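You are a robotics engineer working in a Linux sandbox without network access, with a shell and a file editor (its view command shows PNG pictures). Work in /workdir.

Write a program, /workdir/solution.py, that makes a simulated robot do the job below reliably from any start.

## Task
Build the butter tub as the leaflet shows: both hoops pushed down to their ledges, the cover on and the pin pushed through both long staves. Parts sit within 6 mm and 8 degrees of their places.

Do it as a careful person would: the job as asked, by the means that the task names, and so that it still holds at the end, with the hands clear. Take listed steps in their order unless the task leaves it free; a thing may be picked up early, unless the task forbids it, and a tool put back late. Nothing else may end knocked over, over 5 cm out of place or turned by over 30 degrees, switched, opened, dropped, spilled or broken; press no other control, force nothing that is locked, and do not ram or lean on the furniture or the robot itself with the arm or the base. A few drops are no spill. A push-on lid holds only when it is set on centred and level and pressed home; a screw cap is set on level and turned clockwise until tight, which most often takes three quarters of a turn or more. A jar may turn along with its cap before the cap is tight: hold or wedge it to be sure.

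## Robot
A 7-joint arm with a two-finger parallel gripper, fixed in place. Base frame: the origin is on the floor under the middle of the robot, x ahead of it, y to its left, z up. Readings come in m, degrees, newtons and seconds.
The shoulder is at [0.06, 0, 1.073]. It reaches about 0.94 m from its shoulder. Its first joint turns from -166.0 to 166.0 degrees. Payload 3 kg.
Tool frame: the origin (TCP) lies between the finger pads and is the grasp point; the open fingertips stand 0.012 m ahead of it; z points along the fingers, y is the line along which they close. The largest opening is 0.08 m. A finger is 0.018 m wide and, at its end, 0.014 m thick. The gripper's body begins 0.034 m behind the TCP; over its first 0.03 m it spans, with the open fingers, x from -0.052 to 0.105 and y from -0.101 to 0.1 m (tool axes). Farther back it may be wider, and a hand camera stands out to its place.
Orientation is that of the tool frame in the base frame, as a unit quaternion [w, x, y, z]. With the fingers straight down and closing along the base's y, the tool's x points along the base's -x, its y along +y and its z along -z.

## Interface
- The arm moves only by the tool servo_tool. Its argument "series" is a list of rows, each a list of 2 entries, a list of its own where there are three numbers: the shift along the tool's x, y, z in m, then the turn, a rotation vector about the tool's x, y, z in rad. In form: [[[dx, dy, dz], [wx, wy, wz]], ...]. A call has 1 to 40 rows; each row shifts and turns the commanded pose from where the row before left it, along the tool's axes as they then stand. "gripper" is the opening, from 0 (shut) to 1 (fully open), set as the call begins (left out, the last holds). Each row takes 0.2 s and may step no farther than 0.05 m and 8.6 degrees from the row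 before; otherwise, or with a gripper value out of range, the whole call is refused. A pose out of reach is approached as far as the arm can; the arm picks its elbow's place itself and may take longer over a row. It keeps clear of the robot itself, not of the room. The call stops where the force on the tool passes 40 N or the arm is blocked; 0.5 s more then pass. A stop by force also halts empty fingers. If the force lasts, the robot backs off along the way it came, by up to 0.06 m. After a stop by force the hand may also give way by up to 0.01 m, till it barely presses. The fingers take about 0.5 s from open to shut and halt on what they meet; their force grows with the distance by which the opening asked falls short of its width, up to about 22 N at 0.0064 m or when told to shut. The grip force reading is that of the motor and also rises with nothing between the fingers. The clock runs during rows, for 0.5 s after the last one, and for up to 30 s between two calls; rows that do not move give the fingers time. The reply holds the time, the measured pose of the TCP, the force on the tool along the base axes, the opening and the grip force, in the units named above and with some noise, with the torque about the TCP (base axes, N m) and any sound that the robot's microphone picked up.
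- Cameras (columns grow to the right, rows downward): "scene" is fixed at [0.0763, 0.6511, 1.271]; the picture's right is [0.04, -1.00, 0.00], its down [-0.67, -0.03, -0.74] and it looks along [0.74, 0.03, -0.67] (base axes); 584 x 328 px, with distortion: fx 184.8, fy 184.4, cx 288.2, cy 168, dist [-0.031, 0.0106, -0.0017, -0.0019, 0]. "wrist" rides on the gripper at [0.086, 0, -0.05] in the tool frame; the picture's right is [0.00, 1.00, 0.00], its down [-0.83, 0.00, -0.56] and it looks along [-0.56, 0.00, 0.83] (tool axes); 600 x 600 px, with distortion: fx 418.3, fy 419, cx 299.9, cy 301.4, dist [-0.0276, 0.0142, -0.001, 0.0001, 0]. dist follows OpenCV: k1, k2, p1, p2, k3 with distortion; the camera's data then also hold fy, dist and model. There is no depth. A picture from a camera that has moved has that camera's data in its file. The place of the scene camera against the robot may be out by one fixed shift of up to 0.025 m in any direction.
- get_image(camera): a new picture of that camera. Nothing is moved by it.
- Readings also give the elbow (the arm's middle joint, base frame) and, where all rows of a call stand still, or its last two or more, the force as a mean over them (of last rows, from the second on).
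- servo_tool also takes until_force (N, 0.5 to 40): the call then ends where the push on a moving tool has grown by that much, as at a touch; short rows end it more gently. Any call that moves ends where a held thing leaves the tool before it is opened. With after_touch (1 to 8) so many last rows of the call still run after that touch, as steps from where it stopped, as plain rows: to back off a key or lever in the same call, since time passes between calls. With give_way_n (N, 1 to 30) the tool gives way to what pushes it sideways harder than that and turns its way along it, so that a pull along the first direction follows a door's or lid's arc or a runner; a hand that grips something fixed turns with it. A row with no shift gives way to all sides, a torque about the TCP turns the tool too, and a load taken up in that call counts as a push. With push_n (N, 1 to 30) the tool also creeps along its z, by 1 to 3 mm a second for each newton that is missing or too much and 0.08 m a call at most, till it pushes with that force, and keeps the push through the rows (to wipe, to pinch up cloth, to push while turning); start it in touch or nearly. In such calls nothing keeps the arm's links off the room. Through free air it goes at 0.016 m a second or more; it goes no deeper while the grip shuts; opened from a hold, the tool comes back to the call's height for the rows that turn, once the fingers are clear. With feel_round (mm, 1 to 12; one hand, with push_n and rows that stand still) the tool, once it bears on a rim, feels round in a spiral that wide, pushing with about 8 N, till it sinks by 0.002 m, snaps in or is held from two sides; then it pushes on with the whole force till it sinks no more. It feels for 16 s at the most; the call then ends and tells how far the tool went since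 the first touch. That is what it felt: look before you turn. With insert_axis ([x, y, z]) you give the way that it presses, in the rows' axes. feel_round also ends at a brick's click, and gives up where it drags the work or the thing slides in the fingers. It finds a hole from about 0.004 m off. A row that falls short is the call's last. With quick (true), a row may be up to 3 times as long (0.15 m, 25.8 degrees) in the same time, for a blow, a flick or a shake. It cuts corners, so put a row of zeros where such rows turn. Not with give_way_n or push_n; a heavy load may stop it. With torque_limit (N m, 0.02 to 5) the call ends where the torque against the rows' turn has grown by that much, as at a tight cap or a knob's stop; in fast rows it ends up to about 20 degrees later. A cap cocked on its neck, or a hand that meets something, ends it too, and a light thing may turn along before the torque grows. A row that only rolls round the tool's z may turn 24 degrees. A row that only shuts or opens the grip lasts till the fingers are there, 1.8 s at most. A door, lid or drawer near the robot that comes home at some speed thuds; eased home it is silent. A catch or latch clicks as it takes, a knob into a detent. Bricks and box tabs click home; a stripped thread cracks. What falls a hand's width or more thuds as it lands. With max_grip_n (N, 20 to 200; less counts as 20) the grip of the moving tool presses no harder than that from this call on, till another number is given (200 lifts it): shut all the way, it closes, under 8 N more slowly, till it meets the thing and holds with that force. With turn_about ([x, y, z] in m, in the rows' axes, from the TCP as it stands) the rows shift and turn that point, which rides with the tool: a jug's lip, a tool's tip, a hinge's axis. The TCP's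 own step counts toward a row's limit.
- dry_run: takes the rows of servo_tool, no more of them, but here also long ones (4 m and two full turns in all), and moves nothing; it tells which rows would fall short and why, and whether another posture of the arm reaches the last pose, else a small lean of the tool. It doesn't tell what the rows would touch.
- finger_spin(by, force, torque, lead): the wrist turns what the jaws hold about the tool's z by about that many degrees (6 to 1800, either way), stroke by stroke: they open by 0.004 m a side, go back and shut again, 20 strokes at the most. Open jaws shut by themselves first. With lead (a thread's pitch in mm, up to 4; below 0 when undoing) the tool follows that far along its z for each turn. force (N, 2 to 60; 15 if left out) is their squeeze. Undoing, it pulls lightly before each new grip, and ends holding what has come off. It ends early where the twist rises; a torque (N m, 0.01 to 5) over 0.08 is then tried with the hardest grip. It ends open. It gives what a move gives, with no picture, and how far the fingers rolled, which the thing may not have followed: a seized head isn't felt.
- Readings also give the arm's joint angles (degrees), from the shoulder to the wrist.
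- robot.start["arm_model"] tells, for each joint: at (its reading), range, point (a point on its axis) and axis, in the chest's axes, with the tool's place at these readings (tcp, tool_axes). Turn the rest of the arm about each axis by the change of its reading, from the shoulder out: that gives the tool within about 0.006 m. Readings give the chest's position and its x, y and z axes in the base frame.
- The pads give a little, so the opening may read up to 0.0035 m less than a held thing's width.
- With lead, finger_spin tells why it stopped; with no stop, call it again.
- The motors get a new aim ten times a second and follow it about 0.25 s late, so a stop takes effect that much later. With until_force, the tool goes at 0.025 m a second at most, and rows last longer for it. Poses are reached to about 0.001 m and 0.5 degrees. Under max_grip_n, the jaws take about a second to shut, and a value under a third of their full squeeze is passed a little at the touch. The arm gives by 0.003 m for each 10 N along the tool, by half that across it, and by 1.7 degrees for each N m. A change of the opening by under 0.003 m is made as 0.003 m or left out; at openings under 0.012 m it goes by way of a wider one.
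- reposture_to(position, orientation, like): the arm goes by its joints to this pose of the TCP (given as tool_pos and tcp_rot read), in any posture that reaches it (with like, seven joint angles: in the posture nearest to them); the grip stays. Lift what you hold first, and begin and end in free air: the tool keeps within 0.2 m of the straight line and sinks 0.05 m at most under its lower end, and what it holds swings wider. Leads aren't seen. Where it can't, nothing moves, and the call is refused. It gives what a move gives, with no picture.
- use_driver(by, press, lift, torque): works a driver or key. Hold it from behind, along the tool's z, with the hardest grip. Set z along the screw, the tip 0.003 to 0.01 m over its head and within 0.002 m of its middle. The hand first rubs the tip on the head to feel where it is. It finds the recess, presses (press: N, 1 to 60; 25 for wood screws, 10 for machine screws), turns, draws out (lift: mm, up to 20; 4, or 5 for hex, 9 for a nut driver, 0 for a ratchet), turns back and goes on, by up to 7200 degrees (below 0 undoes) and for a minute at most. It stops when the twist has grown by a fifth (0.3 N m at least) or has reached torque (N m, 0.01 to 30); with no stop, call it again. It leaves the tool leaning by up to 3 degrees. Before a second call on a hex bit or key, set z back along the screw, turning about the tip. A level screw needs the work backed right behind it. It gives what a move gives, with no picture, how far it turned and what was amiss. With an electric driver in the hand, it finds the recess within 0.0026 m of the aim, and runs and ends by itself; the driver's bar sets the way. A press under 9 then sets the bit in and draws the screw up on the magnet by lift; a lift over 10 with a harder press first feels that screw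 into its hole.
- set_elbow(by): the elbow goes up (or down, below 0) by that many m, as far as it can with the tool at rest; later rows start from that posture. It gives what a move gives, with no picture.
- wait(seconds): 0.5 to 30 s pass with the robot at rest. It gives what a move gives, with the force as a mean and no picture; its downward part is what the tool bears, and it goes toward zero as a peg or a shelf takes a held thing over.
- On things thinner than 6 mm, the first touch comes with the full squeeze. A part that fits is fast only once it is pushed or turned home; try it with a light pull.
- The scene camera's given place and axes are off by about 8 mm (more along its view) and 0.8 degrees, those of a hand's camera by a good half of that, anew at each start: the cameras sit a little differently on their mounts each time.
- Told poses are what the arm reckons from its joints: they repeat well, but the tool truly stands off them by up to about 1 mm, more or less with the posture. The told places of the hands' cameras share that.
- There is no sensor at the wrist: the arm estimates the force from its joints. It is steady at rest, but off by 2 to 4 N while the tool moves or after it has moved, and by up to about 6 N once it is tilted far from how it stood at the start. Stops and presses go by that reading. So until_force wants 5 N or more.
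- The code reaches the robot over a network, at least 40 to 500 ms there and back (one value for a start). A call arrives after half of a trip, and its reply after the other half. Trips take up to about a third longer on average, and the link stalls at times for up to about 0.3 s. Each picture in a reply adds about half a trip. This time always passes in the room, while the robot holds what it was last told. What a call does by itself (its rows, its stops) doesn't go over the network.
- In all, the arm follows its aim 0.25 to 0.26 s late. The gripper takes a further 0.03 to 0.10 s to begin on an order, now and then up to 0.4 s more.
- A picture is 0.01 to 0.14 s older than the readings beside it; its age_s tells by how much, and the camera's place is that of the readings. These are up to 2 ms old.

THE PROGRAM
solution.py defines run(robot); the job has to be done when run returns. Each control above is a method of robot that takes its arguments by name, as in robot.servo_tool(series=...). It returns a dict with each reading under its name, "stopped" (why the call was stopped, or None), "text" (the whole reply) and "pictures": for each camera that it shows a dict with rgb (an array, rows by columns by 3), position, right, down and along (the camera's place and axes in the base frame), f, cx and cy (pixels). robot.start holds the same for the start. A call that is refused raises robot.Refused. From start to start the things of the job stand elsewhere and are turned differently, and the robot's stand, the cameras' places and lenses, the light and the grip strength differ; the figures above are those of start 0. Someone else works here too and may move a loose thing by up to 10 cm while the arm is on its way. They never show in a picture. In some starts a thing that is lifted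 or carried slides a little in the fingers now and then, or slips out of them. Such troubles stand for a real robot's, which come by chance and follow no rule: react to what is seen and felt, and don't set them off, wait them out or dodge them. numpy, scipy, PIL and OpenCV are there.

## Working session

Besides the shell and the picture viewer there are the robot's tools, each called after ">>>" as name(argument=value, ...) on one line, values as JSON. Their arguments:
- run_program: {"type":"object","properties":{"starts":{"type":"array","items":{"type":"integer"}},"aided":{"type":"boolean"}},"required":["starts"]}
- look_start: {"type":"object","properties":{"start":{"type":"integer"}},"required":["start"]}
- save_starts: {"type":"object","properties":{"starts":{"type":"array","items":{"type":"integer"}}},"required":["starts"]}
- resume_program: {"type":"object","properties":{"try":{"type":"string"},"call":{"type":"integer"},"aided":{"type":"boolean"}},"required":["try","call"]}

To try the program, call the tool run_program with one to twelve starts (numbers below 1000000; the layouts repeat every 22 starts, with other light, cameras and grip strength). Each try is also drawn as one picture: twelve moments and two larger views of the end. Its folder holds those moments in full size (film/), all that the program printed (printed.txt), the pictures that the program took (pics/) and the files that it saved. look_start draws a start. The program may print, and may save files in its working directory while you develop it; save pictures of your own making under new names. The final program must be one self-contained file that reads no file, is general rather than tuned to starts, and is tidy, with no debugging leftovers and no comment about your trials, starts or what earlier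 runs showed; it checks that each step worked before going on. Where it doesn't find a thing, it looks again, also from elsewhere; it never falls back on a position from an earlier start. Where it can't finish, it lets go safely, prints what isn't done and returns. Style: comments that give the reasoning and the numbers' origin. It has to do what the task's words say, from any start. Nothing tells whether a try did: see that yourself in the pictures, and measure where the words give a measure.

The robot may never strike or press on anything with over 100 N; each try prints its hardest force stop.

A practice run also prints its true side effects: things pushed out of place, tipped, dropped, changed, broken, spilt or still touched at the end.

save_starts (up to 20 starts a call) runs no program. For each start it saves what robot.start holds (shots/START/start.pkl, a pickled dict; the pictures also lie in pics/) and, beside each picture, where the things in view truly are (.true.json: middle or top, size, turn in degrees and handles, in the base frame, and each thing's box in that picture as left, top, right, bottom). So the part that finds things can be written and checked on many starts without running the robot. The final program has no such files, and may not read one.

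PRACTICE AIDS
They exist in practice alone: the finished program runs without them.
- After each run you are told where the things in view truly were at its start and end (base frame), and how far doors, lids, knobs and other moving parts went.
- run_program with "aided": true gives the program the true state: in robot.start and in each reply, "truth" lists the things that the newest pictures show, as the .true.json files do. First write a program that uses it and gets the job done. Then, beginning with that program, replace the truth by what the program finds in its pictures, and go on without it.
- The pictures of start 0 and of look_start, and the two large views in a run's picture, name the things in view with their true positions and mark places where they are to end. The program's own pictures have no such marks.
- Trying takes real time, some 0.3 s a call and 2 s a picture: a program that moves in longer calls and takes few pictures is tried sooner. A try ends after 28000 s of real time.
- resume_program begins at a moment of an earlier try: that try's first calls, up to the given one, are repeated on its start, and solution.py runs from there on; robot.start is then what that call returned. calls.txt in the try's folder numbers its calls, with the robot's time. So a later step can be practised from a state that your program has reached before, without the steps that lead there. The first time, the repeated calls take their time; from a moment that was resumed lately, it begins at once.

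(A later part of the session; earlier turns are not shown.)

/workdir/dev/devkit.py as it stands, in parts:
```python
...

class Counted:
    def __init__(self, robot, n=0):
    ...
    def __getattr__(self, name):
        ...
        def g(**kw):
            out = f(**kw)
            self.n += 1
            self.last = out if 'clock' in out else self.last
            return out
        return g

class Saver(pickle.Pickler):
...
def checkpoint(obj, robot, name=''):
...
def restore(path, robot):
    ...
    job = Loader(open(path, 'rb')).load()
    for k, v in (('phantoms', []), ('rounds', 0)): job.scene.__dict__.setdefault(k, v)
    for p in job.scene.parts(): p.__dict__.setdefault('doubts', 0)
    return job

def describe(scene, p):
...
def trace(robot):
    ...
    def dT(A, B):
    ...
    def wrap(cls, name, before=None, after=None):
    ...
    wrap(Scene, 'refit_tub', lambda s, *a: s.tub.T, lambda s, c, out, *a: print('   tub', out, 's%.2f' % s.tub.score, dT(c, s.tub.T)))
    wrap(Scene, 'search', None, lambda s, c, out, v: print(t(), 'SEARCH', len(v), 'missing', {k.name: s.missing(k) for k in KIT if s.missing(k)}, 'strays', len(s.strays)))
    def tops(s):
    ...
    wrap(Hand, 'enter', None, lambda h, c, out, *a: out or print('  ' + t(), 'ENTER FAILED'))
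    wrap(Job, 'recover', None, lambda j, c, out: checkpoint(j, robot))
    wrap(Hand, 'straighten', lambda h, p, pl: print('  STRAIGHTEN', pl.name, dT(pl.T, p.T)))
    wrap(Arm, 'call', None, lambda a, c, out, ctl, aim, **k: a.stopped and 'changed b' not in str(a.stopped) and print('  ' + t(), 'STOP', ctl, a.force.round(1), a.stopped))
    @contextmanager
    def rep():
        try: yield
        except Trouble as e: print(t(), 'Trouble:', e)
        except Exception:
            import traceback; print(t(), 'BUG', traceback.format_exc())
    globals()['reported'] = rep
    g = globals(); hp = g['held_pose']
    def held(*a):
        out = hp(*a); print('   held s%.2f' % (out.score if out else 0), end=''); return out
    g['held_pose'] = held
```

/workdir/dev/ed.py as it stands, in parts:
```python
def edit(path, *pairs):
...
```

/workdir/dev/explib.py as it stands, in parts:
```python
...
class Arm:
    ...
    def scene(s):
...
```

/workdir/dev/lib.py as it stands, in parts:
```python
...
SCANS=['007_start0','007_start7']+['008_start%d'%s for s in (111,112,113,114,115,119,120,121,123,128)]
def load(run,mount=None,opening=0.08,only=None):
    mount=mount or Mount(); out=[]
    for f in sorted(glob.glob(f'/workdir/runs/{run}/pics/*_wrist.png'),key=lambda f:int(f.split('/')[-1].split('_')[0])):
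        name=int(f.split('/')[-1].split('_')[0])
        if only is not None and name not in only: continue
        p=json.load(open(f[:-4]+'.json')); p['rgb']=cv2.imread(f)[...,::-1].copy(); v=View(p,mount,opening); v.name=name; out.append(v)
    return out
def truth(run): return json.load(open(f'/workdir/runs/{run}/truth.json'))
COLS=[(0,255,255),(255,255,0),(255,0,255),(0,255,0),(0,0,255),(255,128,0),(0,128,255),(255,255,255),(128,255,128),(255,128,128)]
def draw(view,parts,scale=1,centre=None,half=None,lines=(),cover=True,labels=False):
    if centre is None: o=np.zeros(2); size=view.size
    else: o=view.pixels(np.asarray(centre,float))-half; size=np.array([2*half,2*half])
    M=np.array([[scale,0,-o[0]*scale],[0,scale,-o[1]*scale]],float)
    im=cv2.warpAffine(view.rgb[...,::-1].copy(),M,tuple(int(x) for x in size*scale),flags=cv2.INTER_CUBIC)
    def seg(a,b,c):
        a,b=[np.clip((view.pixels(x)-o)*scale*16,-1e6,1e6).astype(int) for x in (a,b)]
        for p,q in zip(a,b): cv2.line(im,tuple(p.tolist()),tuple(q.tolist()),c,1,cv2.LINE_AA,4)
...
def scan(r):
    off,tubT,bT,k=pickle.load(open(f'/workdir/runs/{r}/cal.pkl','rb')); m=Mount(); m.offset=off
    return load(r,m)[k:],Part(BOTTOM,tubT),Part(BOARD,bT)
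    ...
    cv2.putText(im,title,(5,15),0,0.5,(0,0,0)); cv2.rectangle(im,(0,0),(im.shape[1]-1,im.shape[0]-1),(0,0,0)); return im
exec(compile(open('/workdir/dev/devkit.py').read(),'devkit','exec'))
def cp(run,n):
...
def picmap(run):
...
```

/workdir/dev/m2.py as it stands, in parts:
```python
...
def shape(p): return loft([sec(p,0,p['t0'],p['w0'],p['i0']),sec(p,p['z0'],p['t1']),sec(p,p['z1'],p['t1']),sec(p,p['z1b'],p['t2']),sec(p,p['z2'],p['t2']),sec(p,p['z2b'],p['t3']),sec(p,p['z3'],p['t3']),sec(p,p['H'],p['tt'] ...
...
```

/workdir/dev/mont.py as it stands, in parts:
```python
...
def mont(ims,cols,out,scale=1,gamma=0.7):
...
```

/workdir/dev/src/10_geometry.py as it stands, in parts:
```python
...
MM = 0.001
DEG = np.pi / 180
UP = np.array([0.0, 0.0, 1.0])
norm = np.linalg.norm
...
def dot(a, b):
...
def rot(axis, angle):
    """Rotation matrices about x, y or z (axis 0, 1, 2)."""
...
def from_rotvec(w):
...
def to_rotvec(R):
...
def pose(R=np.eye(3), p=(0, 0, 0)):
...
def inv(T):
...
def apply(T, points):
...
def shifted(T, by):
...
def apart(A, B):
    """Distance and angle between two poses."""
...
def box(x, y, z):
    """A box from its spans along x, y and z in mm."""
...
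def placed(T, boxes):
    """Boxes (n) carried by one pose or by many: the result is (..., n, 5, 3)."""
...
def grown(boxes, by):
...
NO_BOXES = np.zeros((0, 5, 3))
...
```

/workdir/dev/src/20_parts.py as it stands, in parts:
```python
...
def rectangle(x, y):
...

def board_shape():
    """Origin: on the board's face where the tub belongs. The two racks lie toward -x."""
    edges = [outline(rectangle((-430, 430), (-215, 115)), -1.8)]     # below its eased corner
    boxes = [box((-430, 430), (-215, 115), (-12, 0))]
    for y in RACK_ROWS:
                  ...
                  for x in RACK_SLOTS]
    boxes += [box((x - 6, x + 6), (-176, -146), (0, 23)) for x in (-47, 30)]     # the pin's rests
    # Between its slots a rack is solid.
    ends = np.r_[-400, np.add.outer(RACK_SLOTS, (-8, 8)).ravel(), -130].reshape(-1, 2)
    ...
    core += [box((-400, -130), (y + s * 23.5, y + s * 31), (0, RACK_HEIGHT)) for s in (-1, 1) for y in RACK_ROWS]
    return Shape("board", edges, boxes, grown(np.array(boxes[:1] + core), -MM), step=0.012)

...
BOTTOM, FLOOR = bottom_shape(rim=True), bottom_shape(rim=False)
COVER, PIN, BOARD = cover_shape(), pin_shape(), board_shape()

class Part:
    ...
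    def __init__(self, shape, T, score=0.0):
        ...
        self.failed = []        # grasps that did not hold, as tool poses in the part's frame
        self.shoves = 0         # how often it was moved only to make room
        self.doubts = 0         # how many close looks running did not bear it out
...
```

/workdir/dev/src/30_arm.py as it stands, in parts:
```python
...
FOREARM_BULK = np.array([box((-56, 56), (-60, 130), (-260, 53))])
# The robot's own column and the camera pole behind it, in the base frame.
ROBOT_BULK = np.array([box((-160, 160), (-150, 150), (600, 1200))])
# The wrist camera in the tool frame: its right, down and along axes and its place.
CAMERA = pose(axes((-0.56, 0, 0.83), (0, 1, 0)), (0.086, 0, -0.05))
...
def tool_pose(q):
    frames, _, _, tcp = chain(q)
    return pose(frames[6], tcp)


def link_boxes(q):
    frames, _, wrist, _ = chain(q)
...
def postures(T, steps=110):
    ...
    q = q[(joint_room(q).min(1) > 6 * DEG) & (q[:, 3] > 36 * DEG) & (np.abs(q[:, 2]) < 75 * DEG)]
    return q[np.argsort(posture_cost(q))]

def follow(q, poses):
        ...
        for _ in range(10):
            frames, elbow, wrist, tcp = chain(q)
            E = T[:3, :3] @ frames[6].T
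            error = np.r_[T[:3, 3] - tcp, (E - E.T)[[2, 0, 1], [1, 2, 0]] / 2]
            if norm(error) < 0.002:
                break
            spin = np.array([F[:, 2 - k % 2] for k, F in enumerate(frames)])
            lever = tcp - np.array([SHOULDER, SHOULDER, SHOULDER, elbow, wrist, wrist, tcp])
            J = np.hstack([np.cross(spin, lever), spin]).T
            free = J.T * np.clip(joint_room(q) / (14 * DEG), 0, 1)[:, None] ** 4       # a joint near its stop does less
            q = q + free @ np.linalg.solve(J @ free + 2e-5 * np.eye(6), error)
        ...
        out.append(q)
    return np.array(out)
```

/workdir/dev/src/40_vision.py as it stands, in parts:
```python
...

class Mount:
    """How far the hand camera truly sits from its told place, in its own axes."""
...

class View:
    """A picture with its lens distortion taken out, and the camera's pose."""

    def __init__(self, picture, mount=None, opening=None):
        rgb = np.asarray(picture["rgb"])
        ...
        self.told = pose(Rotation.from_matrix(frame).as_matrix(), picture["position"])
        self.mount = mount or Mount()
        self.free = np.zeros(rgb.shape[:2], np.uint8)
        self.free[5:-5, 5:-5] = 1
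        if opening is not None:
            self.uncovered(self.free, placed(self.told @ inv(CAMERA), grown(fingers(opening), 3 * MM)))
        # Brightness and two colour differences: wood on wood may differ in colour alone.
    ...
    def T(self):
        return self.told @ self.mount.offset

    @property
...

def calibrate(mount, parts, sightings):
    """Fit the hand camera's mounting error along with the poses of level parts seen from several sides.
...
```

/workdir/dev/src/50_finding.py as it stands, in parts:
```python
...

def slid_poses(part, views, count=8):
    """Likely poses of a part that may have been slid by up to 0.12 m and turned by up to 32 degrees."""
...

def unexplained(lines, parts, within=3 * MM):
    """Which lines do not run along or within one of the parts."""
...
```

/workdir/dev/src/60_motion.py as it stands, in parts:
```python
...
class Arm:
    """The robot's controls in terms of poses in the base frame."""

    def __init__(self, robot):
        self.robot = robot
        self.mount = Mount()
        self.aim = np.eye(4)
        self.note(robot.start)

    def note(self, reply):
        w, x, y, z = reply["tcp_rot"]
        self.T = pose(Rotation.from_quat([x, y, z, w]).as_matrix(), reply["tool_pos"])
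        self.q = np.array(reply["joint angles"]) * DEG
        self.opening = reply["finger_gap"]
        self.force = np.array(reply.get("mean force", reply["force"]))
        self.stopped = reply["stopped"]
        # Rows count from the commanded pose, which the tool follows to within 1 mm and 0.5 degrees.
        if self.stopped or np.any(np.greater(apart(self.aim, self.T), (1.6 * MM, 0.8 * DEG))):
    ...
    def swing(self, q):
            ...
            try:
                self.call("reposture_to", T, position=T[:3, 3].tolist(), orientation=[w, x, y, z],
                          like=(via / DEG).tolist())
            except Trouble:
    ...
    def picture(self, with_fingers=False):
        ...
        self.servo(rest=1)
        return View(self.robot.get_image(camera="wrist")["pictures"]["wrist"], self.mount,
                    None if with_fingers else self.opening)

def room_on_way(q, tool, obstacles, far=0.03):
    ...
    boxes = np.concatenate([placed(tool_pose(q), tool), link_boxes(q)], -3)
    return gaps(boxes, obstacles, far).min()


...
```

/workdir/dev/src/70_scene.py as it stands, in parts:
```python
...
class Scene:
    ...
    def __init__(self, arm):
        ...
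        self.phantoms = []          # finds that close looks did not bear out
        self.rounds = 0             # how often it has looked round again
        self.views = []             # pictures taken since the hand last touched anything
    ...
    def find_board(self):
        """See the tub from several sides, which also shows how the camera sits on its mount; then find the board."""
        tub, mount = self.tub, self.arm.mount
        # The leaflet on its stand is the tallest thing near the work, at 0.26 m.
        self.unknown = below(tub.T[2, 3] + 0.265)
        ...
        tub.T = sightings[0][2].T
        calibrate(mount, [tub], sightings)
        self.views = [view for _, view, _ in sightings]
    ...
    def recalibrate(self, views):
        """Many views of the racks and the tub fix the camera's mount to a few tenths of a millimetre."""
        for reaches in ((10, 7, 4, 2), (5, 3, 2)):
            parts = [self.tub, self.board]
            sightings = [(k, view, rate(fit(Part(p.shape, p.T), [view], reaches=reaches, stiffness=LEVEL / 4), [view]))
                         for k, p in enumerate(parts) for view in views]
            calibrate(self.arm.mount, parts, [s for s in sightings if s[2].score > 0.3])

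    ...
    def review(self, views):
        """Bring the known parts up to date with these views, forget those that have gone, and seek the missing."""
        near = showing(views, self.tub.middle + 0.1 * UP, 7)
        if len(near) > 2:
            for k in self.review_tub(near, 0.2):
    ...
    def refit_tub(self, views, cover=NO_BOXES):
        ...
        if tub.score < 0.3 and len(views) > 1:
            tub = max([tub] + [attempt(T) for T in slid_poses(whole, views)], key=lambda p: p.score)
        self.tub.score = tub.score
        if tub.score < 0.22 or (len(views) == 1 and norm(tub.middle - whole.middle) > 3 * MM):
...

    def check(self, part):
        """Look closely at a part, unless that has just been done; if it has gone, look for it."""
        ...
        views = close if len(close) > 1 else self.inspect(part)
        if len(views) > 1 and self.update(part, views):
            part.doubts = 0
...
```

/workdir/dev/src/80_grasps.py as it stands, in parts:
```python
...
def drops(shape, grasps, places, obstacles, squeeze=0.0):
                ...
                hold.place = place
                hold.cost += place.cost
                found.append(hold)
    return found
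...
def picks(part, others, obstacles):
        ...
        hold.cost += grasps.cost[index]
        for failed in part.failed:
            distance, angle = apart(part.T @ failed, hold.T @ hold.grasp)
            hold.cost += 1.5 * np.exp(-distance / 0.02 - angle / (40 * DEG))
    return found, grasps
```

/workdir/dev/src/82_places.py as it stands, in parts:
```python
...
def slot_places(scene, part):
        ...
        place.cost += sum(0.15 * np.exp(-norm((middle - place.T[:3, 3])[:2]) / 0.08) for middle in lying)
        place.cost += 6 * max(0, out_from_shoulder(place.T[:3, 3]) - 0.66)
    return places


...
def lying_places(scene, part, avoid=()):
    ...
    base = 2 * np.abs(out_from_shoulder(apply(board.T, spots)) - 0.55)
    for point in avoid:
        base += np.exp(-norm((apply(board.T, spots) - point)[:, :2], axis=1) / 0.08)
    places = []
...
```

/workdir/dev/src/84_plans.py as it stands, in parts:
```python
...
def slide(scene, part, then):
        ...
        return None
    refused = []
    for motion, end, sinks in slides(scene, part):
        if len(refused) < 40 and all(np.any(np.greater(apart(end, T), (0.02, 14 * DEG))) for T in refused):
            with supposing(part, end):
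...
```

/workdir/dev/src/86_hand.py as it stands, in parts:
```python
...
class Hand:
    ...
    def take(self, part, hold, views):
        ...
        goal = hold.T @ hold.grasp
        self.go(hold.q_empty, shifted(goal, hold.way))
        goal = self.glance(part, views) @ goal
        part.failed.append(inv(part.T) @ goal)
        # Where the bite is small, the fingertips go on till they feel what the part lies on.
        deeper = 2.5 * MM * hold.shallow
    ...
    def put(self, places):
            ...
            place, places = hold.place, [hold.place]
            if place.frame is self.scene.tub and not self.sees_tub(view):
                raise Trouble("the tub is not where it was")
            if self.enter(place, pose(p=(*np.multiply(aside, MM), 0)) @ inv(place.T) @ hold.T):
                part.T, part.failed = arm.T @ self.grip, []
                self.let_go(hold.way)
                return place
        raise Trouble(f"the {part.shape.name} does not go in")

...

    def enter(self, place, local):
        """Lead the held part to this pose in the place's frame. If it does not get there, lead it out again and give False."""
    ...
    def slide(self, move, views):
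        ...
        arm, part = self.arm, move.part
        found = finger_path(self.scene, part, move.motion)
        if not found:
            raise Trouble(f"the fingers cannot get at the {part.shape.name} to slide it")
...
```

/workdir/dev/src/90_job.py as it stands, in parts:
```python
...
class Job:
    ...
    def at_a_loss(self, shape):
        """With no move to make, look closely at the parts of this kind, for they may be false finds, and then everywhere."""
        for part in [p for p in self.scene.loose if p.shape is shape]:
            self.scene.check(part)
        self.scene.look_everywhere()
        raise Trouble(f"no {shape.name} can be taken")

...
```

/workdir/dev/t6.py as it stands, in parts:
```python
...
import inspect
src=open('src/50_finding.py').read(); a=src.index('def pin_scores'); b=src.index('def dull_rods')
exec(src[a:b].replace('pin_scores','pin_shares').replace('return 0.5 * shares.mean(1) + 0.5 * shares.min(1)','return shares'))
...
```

```bash
cd /workdir/dev; cat ed.py; cat > e1.py <<'E'
from ed import edit
edit('src/30_arm.py',
('''# The robot's own column and the camera pole behind it, in the base frame.
ROBOT_BULK = np.array([box((-160, 160), (-150, 150), (600, 1200))])
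''','''# The robot's own column, and the pole on the back left corner of its stand, in the base frame.
ROBOT_BULK = np.array([box((-160, 160), (-150, 150), (600, 1200)), box((-200, -145), (142, 198), (700, 1800))])
'''),
('''def link_boxes(q):''','''def joint_axes(q):
    """The direction of each joint's axis, and a point on it."""
    frames, elbow, wrist, tcp = chain(q)
    return np.array([F[:, 2 - k % 2] for k, F in enumerate(frames)]), np.array([SHOULDER] * 3 + [elbow, wrist, wrist, tcp])


def clears_pole(q):
    """The arm itself keeps the middle of its elbow 0.15 m from the pole's axis."""
    return norm((chain(q)[1] - ROBOT_BULK[1, 3])[..., :2], axis=-1) > 0.158


def link_boxes(q):'''),
('''    return q[np.argsort(posture_cost(q))]''','''    q = q[clears_pole(q)]
    return q[np.argsort(posture_cost(q))]'''),
('''            frames, elbow, wrist, tcp = chain(q)
            E = T[:3, :3] @ frames[6].T
''','''            frames, _, _, tcp = chain(q)
            E = T[:3, :3] @ frames[6].T
'''),
('''            spin = np.array([F[:, 2 - k % 2] for k, F in enumerate(frames)])
            lever = tcp - np.array([SHOULDER, SHOULDER, SHOULDER, elbow, wrist, wrist, tcp])
            J = np.hstack([np.cross(spin, lever), spin]).T
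''','''            spin, pivots = joint_axes(q)
            J = np.hstack([np.cross(spin, tcp - pivots), spin]).T
'''),
('''    return np.array(out)''','''    return np.array(out) if clears_pole(np.array(out)).all() else None'''))

edit('src/40_vision.py',
(('class Mount:','class View:'),'''class Calibration:
    """How far the hand camera truly sits from its told place, in its own axes, and the joints from their readings."""

    def __init__(self):
        self.mount, self.joints = np.eye(4), np.zeros(7)

    def arm_error(self, q):
        """The motion from the tool's told pose to its true one."""
        return tool_pose(q + self.joints) @ inv(tool_pose(q))


'''),
('''    def __init__(self, picture, mount=None, opening=None):''','''    def __init__(self, picture, calibration, q, opening=None):'''),
('''        self.mount = mount or Mount()
''','''        self.calibration, self.q = calibration, q
        self.mount = self.true = None
'''),
('''            self.uncovered(self.free, placed(self.told @ inv(CAMERA), grown(fingers(opening), 3 * MM)))''',
 '''            self.uncovered(self.free, placed(self.T @ inv(CAMERA @ calibration.mount), grown(fingers(opening), 3 * MM)))'''),
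('''        return self.told @ self.mount.offset
''','''        """The camera's true pose; it is reckoned anew after each calibration."""
        if self.mount is not self.calibration.mount:
            self.mount = self.calibration.mount
            self.true = self.calibration.arm_error(self.q) @ self.told @ self.mount
        return self.true
'''))
s=open('src/40_vision.py').read()
s=s[:s.index('def calibrate(')]+'''def calibrate(calibration, parts, sightings):
    """Fit the errors of the camera's mount and of the joints along with the poses of level parts seen from many sides.

    A sighting is the part's index, a view, and the part as fitted to that view alone.
    """
    marks = []
    for k, view, own in sightings:
        found = matches(own, view, NO_BOXES, 2)
        if found:
            i, points, n, offset, clear, _ = found
            marks.append((k, view, i, n, dot(view.pixels(points), n) + offset, clear))
    # The mount is off by about 4 mm and 0.5 degrees, a joint by 0.1: that weighs as a quarter pixel at a dozen points.
    scale = 0.25 / np.repeat([4 * MM, 0.5 * DEG, 0.1 * DEG], (3, 3, 7))
    stiffness = np.r_[np.tile(LEVEL, len(parts)), LOOSE, np.full(7, LOOSE[-1])] / 100
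    for spread in (20, 5, 1.5, 0.7):
        errors = np.r_[calibration.mount[:3, 3], to_rotvec(calibration.mount[:3, :3]), calibration.joints]
        rows = [np.c_[np.zeros((13, 6 * len(parts))), np.diag(scale), -scale * errors, np.full(13, 12)]]
        for k, view, i, n, mark, clear in marks:
            points = apply(parts[k].T, parts[k].shape.points[i])
            g = pull(view, points, n)
            own, (spin, pivots) = g @ view.T[:3, :3], joint_axes(view.q)
            by_parts = np.zeros((len(g), 6 * len(parts)))
            by_parts[:, 6 * k:6 * k + 6] = np.c_[g, np.cross(points - parts[k].middle, g)]
            by_arm = -np.c_[own, np.cross(view.local(points), own), dot(np.cross(spin, points[:, None] - pivots), g[:, None])]
            rows.append(np.c_[by_parts, by_arm, mark - dot(view.pixels(points), n), clear])
        rows = np.concatenate(rows)
        step, _ = robust_step(rows[:, :-2], rows[:, -2], rows[:, -1], stiffness, spread)
        for k, part in enumerate(parts):
            part.T = nudged(part.T, part.middle, step[6 * k:6 * k + 6])
        calibration.mount = calibration.mount @ pose(from_rotvec(step[-10:-7]), step[-13:-10])
        calibration.joints = calibration.joints + step[-7:]
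'''
open('src/40_vision.py','w').write(s)

edit('src/60_motion.py',
('''    """The robot's controls in terms of poses in the base frame."""''','''    """The robot's controls in terms of true poses in the base frame."""'''),
('''        self.mount = Mount()
        self.aim = np.eye(4)
''','''        self.calibration = Calibration()
        self.aim = self.error = np.eye(4)
'''),
('''        self.T = pose(Rotation.from_quat([x, y, z, w]).as_matrix(), reply["tool_pos"])
        self.q = np.array(reply["joint angles"]) * DEG
''','''        self.q = np.array(reply["joint angles"]) * DEG
        commanded, self.error = inv(self.error) @ self.aim, self.calibration.arm_error(self.q)
        self.aim = self.error @ commanded
        self.T = self.error @ pose(Rotation.from_quat([x, y, z, w]).as_matrix(), reply["tool_pos"])
'''),
('''                self.call("reposture_to", T, position=T[:3, 3].tolist(), orientation=[w, x, y, z],
                          like=(via / DEG).tolist())''','''                self.call("reposture_to", self.error @ T, position=T[:3, 3].tolist(), orientation=[w, x, y, z],
                          like=(via / DEG).tolist())'''),
('''["pictures"]["wrist"], self.mount,
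''','''["pictures"]["wrist"], self.calibration, self.q,
'''),
('''    return gaps(boxes, obstacles, far).min()
''','''    return gaps(boxes, obstacles, far).min() if clears_pole(q).all() else -far
'''))

edit('src/20_parts.py',
('''def board_shape():
    """Origin: on the board's face where the tub belongs. The two racks lie toward -x."""
    edges = [outline(rectangle((-430, 430), (-215, 115)), -1.8)]     # below its eased corner
''','''def board_shape(rim):
    """Origin: on the board's face where the tub belongs. The two racks lie toward -x."""
    edges = [outline(rectangle((-430, 430), (-215, 115)), -1.8)] * rim      # below its eased corner
'''),
('''    boxes += [box((x - 6, x + 6), (-176, -146), (0, 23)) for x in (-47, 30)]     # the pin's rests
''','''    rests = [box((x - 6, x + 6), (-176, -146), (0, 23)) for x in (-47, 30)]     # for the pin
'''),
('''    return Shape("board", edges, boxes, grown(np.array(boxes[:1] + core), -MM), step=0.012)''',
 '''    # The rests are notched for the pin, so their middles do not count as solid.
    core += [box((x - 6, x + 6), y, (0, 23)) for x in (-47, 30) for y in ((-176, -168), (-154, -146))]
    return Shape("board", edges, boxes + rests, grown(np.array(boxes[:1] + core), -MM), step=0.012)'''),
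('''COVER, PIN, BOARD = cover_shape(), pin_shape(), board_shape()''','''BOARD, RACKS = board_shape(rim=True), board_shape(rim=False)
COVER, PIN = cover_shape(), pin_shape()'''),
('''        self.shoves = 0 ''','''        self.slides = []        # the poses to which it was to be slid since it was last carried
        self.shoves = 0 '''))

edit('src/50_finding.py',
(('def slid_poses(','def unexplained('),'''def slid_poses(part, views, reach, turn, count=8):
    """Likely poses of a part that may have been slid and turned by up to so much."""
    shifts = level_grid((0, 0), reach, reach / 40, 0)
    fields = [(view, view.broad_edges(), seen(part, view)[::4]) for view in views]
    found = []
    for T in part.T @ pose(rot(2, np.linspace(-turn, turn, 17))):
        merit = sum(view.evidence(shifts[:, :, None] + np.float32(apply(T, part.shape.points[i])),
                                  part.shape.along[i] @ T[:3, :3].T, field)[0].sum(2) for view, field, i in fields)
        found += [(merit[cell], shifted(T, shifts[cell])) for cell in peaks(np.float32(merit), 2)]
    return [T for _, T in sorted(found, key=lambda f: -f[0])[:count]]


'''))

edit('src/70_scene.py',
('''        self.rounds = 0 ''','''        self.misses = []            # where a part would not go down
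        self.rounds = 0 '''),
('''which also shows how the camera sits on its mount; then''','''which gives a first calibration; then'''),
('''        tub, mount = self.tub, self.arm.mount
''','''        tub = self.tub
'''),
('''        calibrate(mount, [tub], sightings)''','''        calibrate(self.arm.calibration, [tub], sightings)'''),
('''        """Many views of the racks and the tub fix the camera's mount to a few tenths of a millimetre."""
        for reaches in ((10, 7, 4, 2), (5, 3, 2)):''','''        """Many views of the racks and the tub fix the camera's place to a few tenths of a millimetre."""
        for reaches in ((10, 7, 4, 2), (7, 4, 2), (5, 3, 2)):'''),
('''stiffness=LEVEL / 4), [view]))''','''stiffness=LOOSE / 4), [view]))'''),
('''            calibrate(self.arm.mount, parts,''','''            calibrate(self.arm.calibration, parts,'''),
('''        near = showing(views, self.tub.middle + 0.1 * UP, 7)
''','''        self.refit_board(showing(views, self.on_board(-0.265, -0.065, 0), 4))
        near = showing(views, self.tub.middle + 0.1 * UP, 7)
'''),
('''            tub = max([tub] + [attempt(T) for T in slid_poses(whole, views)], key=lambda p: p.score)
''','''            tub = max([tub] + [attempt(T) for T in slid_poses(whole, views, 0.12, 32 * DEG)], key=lambda p: p.score)
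        if not self.built:      # the floor's ten flats look alike
            tub.T = nearest_turn(tub.T, self.board.T, 36 * DEG)
'''),
('''    def check(self, part):''','''    def refit_board(self, views, cover=NO_BOXES):
        """The board, too, may be pushed along with all that lies on it. It is known by its racks."""
        board, cover = self.board, np.concatenate([cover, solid(self.parts(self.board))])

        def attempt(T, reaches=(8, 5, 3, 2, 2)):
            return rate(fit(Part(RACKS, T), views, cover, reaches, SLIDING), views, cover)

        unmoved = attempt(board.T, ())
        if unmoved.shown < 800 or unmoved.score > 0.5:
            return
        racks = attempt(board.T)
        if racks.score < 0.45:      # by less than half the slots' spacing, since they look alike
            racks = max([racks] + [attempt(T) for T in slid_poses(unmoved, views, 0.026, 3 * DEG)], key=lambda p: p.gain)
        if racks.score > max(0.45, unmoved.score + 0.15):
            motion = racks.T @ inv(board.T)
            for part in [p for p in self.parts(self.leaflet) if within(apply(inv(board.T), p.middle), BOARD_AREA)]:
                part.T = motion @ part.T

    def check(self, part):'''),
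('''        if len(views) > 1 and self.update(part, views):''','''        self.refit_board(views)
        if len(views) > 1 and self.update(part, views):'''))

edit('src/80_grasps.py',
(('        for failed in part.failed:\n','    return found, grasps'),'''        # A grasp like one that has failed is put back; after two failures it is left out.
        likeness = sum(np.exp(-np.dot(apart(part.T @ failed, hold.T @ hold.grasp), (1 / 0.02, 1 / (40 * DEG))))
                       for failed in part.failed)
        hold.cost += 1.5 * likeness if likeness < 1.6 else np.inf
'''),
('''    return found, grasps''','''    return [hold for hold in found if hold.cost < np.inf], grasps'''),
('''                hold.cost += place.cost
''','''                hold.cost += place.cost
'''))

edit('src/82_places.py',
('''        place.cost += 6 * max(0, out_from_shoulder(place.T[:3, 3]) - 0.66)
''','''        place.cost += 6 * max(0, out_from_shoulder(place.T[:3, 3]) - 0.66)
        place.cost += sum(norm(miss - place.T[:3, 3]) < 0.03 for miss in scene.misses)
'''),
('''    for point in avoid:
''','''    for point in [*avoid, *scene.misses]:
'''))

edit('src/84_plans.py',
('''    refused = []
    for motion, end, sinks in slides(scene, part):
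        if len(refused) < 40 and''','''    refused = list(part.slides)
    for motion, end, sinks in slides(scene, part):
        if len(refused) < 40 and'''))

edit('src/86_hand.py',
('''        self.go(hold.q_empty, shifted(goal, hold.way))
        goal = self.glance(part, views) @ goal
        part.failed.append(inv(part.T) @ goal)
''','''        part.failed.append(hold.grasp)      # till it has been set down well
        self.go(hold.q_empty, shifted(goal, hold.way))
        goal = self.glance(part, views) @ goal
'''),
('''            if place.frame is self.scene.tub and not self.sees_tub(view):
                raise Trouble("the tub is not where it was")
''','''            if place.frame is self.scene.board:
                self.scene.refit_board([view], self.in_front())
            elif not self.sees_tub(view):
                raise Trouble("the tub is not where it was")
'''),
('''part.T, part.failed = arm.T @ self.grip, []''','''part.T, part.failed, part.slides = arm.T @ self.grip, [], []'''),
(('        raise Trouble(f"the {part.shape.name} does not go in")','    def enter('),'''        self.scene.misses.append(places[0].T[:3, 3])
        raise Trouble(f"the {part.shape.name} does not go in")

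    def in_front(self):
        """The boxes of the fingers and the held part, which hide some of the camera's view."""
        self.part.T = self.arm.T @ self.grip
        return grown(np.concatenate([placed(self.arm.T, fingers(self.arm.opening)), self.part.boxes]), MM)

    def sees_tub(self, view):
        return self.scene.refit_tub([view], self.in_front())

'''),
('''        found = finger_path(self.scene, part, move.motion)
''','''        part.slides.append(move.end)
        found = finger_path(self.scene, part, move.motion)
'''))

edit('src/90_job.py',
('''        for part in [p for p in self.scene.loose if p.shape is shape]:
            self.scene.check(part)
''','''        for part in [p for p in self.scene.loose if p.shape is shape]:
            part.failed, part.slides = part.failed[-1:], part.slides[-1:]
            self.scene.check(part)
'''))

# dev side
edit('devkit.py',
('''    for k, v in (('phantoms', []), ('rounds', 0)): job.scene.__dict__.setdefault(k, v)
    for p in job.scene.parts(): p.__dict__.setdefault('doubts', 0)
''','''    for k, v in (('phantoms', []), ('rounds', 0), ('misses', [])): job.scene.__dict__.setdefault(k, v)
    for p in job.scene.parts():
        for k, v in (('doubts', 0), ('slides', [])): p.__dict__.setdefault(k, v)
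    if 'mount' in job.arm.__dict__:
        job.arm.calibration = c = job.arm.__dict__.pop('mount'); c.mount, c.joints = c.offset, np.zeros(7); job.arm.error = np.eye(4)
'''),
('''class Counted:''','''Mount = Calibration


class Counted:'''),
('''            self.n += 1
''','''            self.n += 1
            if name == 'get_image': open('q.txt', 'a').write(json.dumps([self.n, self.last['joint angles'], self.last['finger_gap']]) + '\\n')
'''),
('''    wrap(Scene, 'search',''','''    wrap(Scene, 'refit_board', lambda s, *a: s.board.T, lambda s, c, out, *a: c is not s.board.T and print('   BOARD moved', dT(c, s.board.T)))
    wrap(Scene, 'recalibrate', None, lambda s, c, out, v: print('CAL', (s.arm.calibration.mount[:3, 3] * 1e3).round(1), (to_rotvec(s.arm.calibration.mount[:3, :3]) / DEG).round(2), (s.arm.calibration.joints / DEG).round(2), s.tub.T[:3, 3], 's%.2f %.2f' % (rate(s.tub, v).score, rate(s.board, v).score)))
    wrap(Scene, 'search','''),
('''    @contextmanager
    def rep():
        try: yield
        except Trouble as e: print(t(), 'Trouble:', e)
''','''    count = [0]
    @contextmanager
    def rep():
        try: yield
        except Trouble as e:
            print(t(), 'Trouble:', e); count[0] += 1
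'''),
('''    globals()['reported'] = rep
''','''    globals()['reported'] = rep
    best = [99, 0]; left = Job.steps_left
    def steps_left(job):
        out = left(job); still = len(out) - len(job.scene.built)
        if still < best[0]: best[:] = still, count[0]
        if count[0] - best[1] > 6: print('GIVING UP (dev)'); return [(w, lambda: None) for w, _ in out]
        return out
    Job.steps_left = steps_left
'''),
('''    wrap(Job, 'recover', None, lambda j, c, out: checkpoint(j, robot))''','''    saved = [0]
    def save(j, c, out):
        if saved[0] != robot.n: checkpoint(j, robot)
        saved[0] = robot.n
    wrap(Job, 'recover', None, save)'''))
edit('lib.py',
(('def load(','def truth('),'''def load(run,mount=None,opening=0.08,only=None):
    mount=mount or Calibration(); out=[]; qs={}
    if os.path.exists(f'/workdir/runs/{run}/q.txt'):
        m=picmap(run); qs={m[c]:(np.array(q)*DEG,g) for c,q,g in map(json.loads,open(f'/workdir/runs/{run}/q.txt')) if c in m}
    for f in sorted(glob.glob(f'/workdir/runs/{run}/pics/*_wrist.png'),key=lambda f:int(f.split('/')[-1].split('_')[0])):
        name=int(f.split('/')[-1].split('_')[0])
        if only is not None and name not in only: continue
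        p=json.load(open(f[:-4]+'.json')); p['rgb']=cv2.imread(f)[...,::-1].copy()
        if name in qs: q,g=qs[name]
        else:
            q=postures(pose(Rotation.from_matrix(np.column_stack([p[k] for k in ("right","down","along")])).as_matrix(),p['position'])@inv(CAMERA)); q=q[0] if len(q) else np.zeros(7); g=opening
        v=View(p,mount,q,opening and g); v.name=name; out.append(v)
    return out
def views(run,cal,a,b):
    m=picmap(run); return load(run,cal,only=[m[c] for c in m if a<=c<=b])
'''),
("m=Mount(); m.offset=off","m=Calibration(); m.mount=off"))
E
python e1.py && cat > t5.py <<'E'
from lib import *
r='029_start2'; j=cp(r,90); s=j.scene; vs=views(r,j.arm.calibration,8,90)
t=time.time(); s.recalibrate(vs); c=j.arm.calibration
print(c.mount[:3,3],c.joints/DEG,s.tub.T[:3,3],time.time()-t)
s.loose=[]; s.strays=s.strays[:0]; s.search(vs)
for p in s.loose: print(describe(s,p))
print(len(s.strays),time.time()-t)
ims=[draw(v,s.loose,lines=s.strays) for v in (vs[-10],vs[-8],vs[-6],vs[-5],vs[-3],vs[-1])]
mont(ims,3,'/workdir/pics/a.png',1,0.85)
E
python t5.py
```

```text
def edit(path, *pairs):
    s=open('/workdir/dev/'+path).read()
    for old,new in pairs:
        if isinstance(old,tuple):
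            i=s.index(old[0]); j=s.index(old[1],i) if old[1] else len(s); s=s[:i]+new+s[j:]
        else:
            assert old in s,(path,old); s=s.replace(old,new)
    open('/workdir/dev/'+path,'w').write(s)
[-0.0009 -0.0002  0.0045] [-0.     -0.0127  0.114   0.0568  0.3707  0.0184 -0.0036] [0.4525 0.3963 0.7299] 1.0397007465362549
light hoop s0.67 at [186.6 -20.2   8.8] base [0.5707 0.2501 0.7383] tilt 0.2 x.up -0.00
dark hoop s0.73 at [ 390.7 -158.1    9. ] base [0.6177 0.0084 0.7386] tilt 0.3 x.up -0.00
cover s0.68 at [432.8  36.   15.2] base [0.7847 0.116  0.7448] tilt 11.9 x.up 0.15
short stave s0.84 at [-439.3 -136.2    2. ] base [0.0456 0.6101 0.7316] tilt 94.2 x.up -0.90
short stave s0.79 at [-162.5  -47.    24. ] base [0.3046 0.4777 0.7536] tilt 85.6 x.up 0.94
short stave s0.75 at [-362.   102.     5.5] base [0.2686 0.7242 0.7351] tilt 97.0 x.up -0.99
long stave s0.66 at [-401.4  -55.3    4.3] base [0.1296 0.6406 0.7339] tilt 94.0 x.up -0.99
short stave s0.61 at [-201.6   74.7    6.4] base [0.3629 0.5915 0.736 ] tilt 93.9 x.up -0.99
short stave s0.86 at [-169.7  -95.3   26.3] base [0.2654 0.4486 0.7558] tilt 70.4 x.up 0.94
long stave s0.58 at [-375.3    4.8   90. ] base [0.1906 0.6647 0.8196] tilt 0.1 x.up 0.00
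short stave s0.68 at [-408.3    1.9   62.5] base [0.1651 0.686  0.7921] tilt 0.0 x.up 0.00
short stave s0.63 at [-281.1  -57.    62.8] base [0.2136 0.5544 0.7923] tilt 0.0 x.up 0.00
pin s0.77 at [ -14.5 -160.    17.1] base [0.3296 0.2932 0.7466] tilt 90.1 x.up -1.00
1 35.724374771118164
```

```bash
cd /workdir/dev && ls && wc -l src/*.py && cat build.py && cat ex/full.py && cat log.sh
```

```text
D1.npy
ba.py
build.py
cal.py
devkit.py
e1.py
ed.py
ex
explib.py
gfit.py
kin.py
lib.py
log.sh
m1.py
m2.py
m3.py
m4.py
m5.py
meas.py
mont.py
o1.txt
o2.txt
ref.py
src
st.py
stave.pkl
t.py
t2.py
t3.py
t4.py
t5.py
t6.py
tub.pkl
v.py
   182 src/10_geometry.py
   219 src/20_parts.py
   133 src/30_arm.py
   318 src/40_vision.py
   476 src/50_finding.py
   184 src/60_motion.py
   409 src/70_scene.py
   313 src/80_grasps.py
   238 src/82_places.py
   158 src/84_plans.py
   275 src/86_hand.py
   153 src/90_job.py
  3058 total
import glob,sys
src=''.join(open(f).read().rstrip()+'\n\n\n' for f in sorted(glob.glob('/workdir/dev/src/*.py')))
if len(sys.argv)>1:
    ex=open(sys.argv[1]).read()
    if len(sys.argv)>2: ex=ex.replace('RUN',sys.argv[2]).replace('CALL',sys.argv[3])
    src+=open('/workdir/dev/devkit.py').read()+'\n\n'+ex
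compile(src,'solution','exec')
open('/workdir/solution.py','w').write(src.rstrip()+'\n')
_run = run
def run(robot):
    robot = Counted(robot); trace(robot)
    _run(robot)
#!/bin/bash
# log.sh RUN [pattern]
grep -v '^checkpoint' /workdir/runs/$1/printed.txt | sed 's/stopped in row.*changed.*/touch/' | cut -c1-${W:-140} | grep -E "${2:-.}"
```

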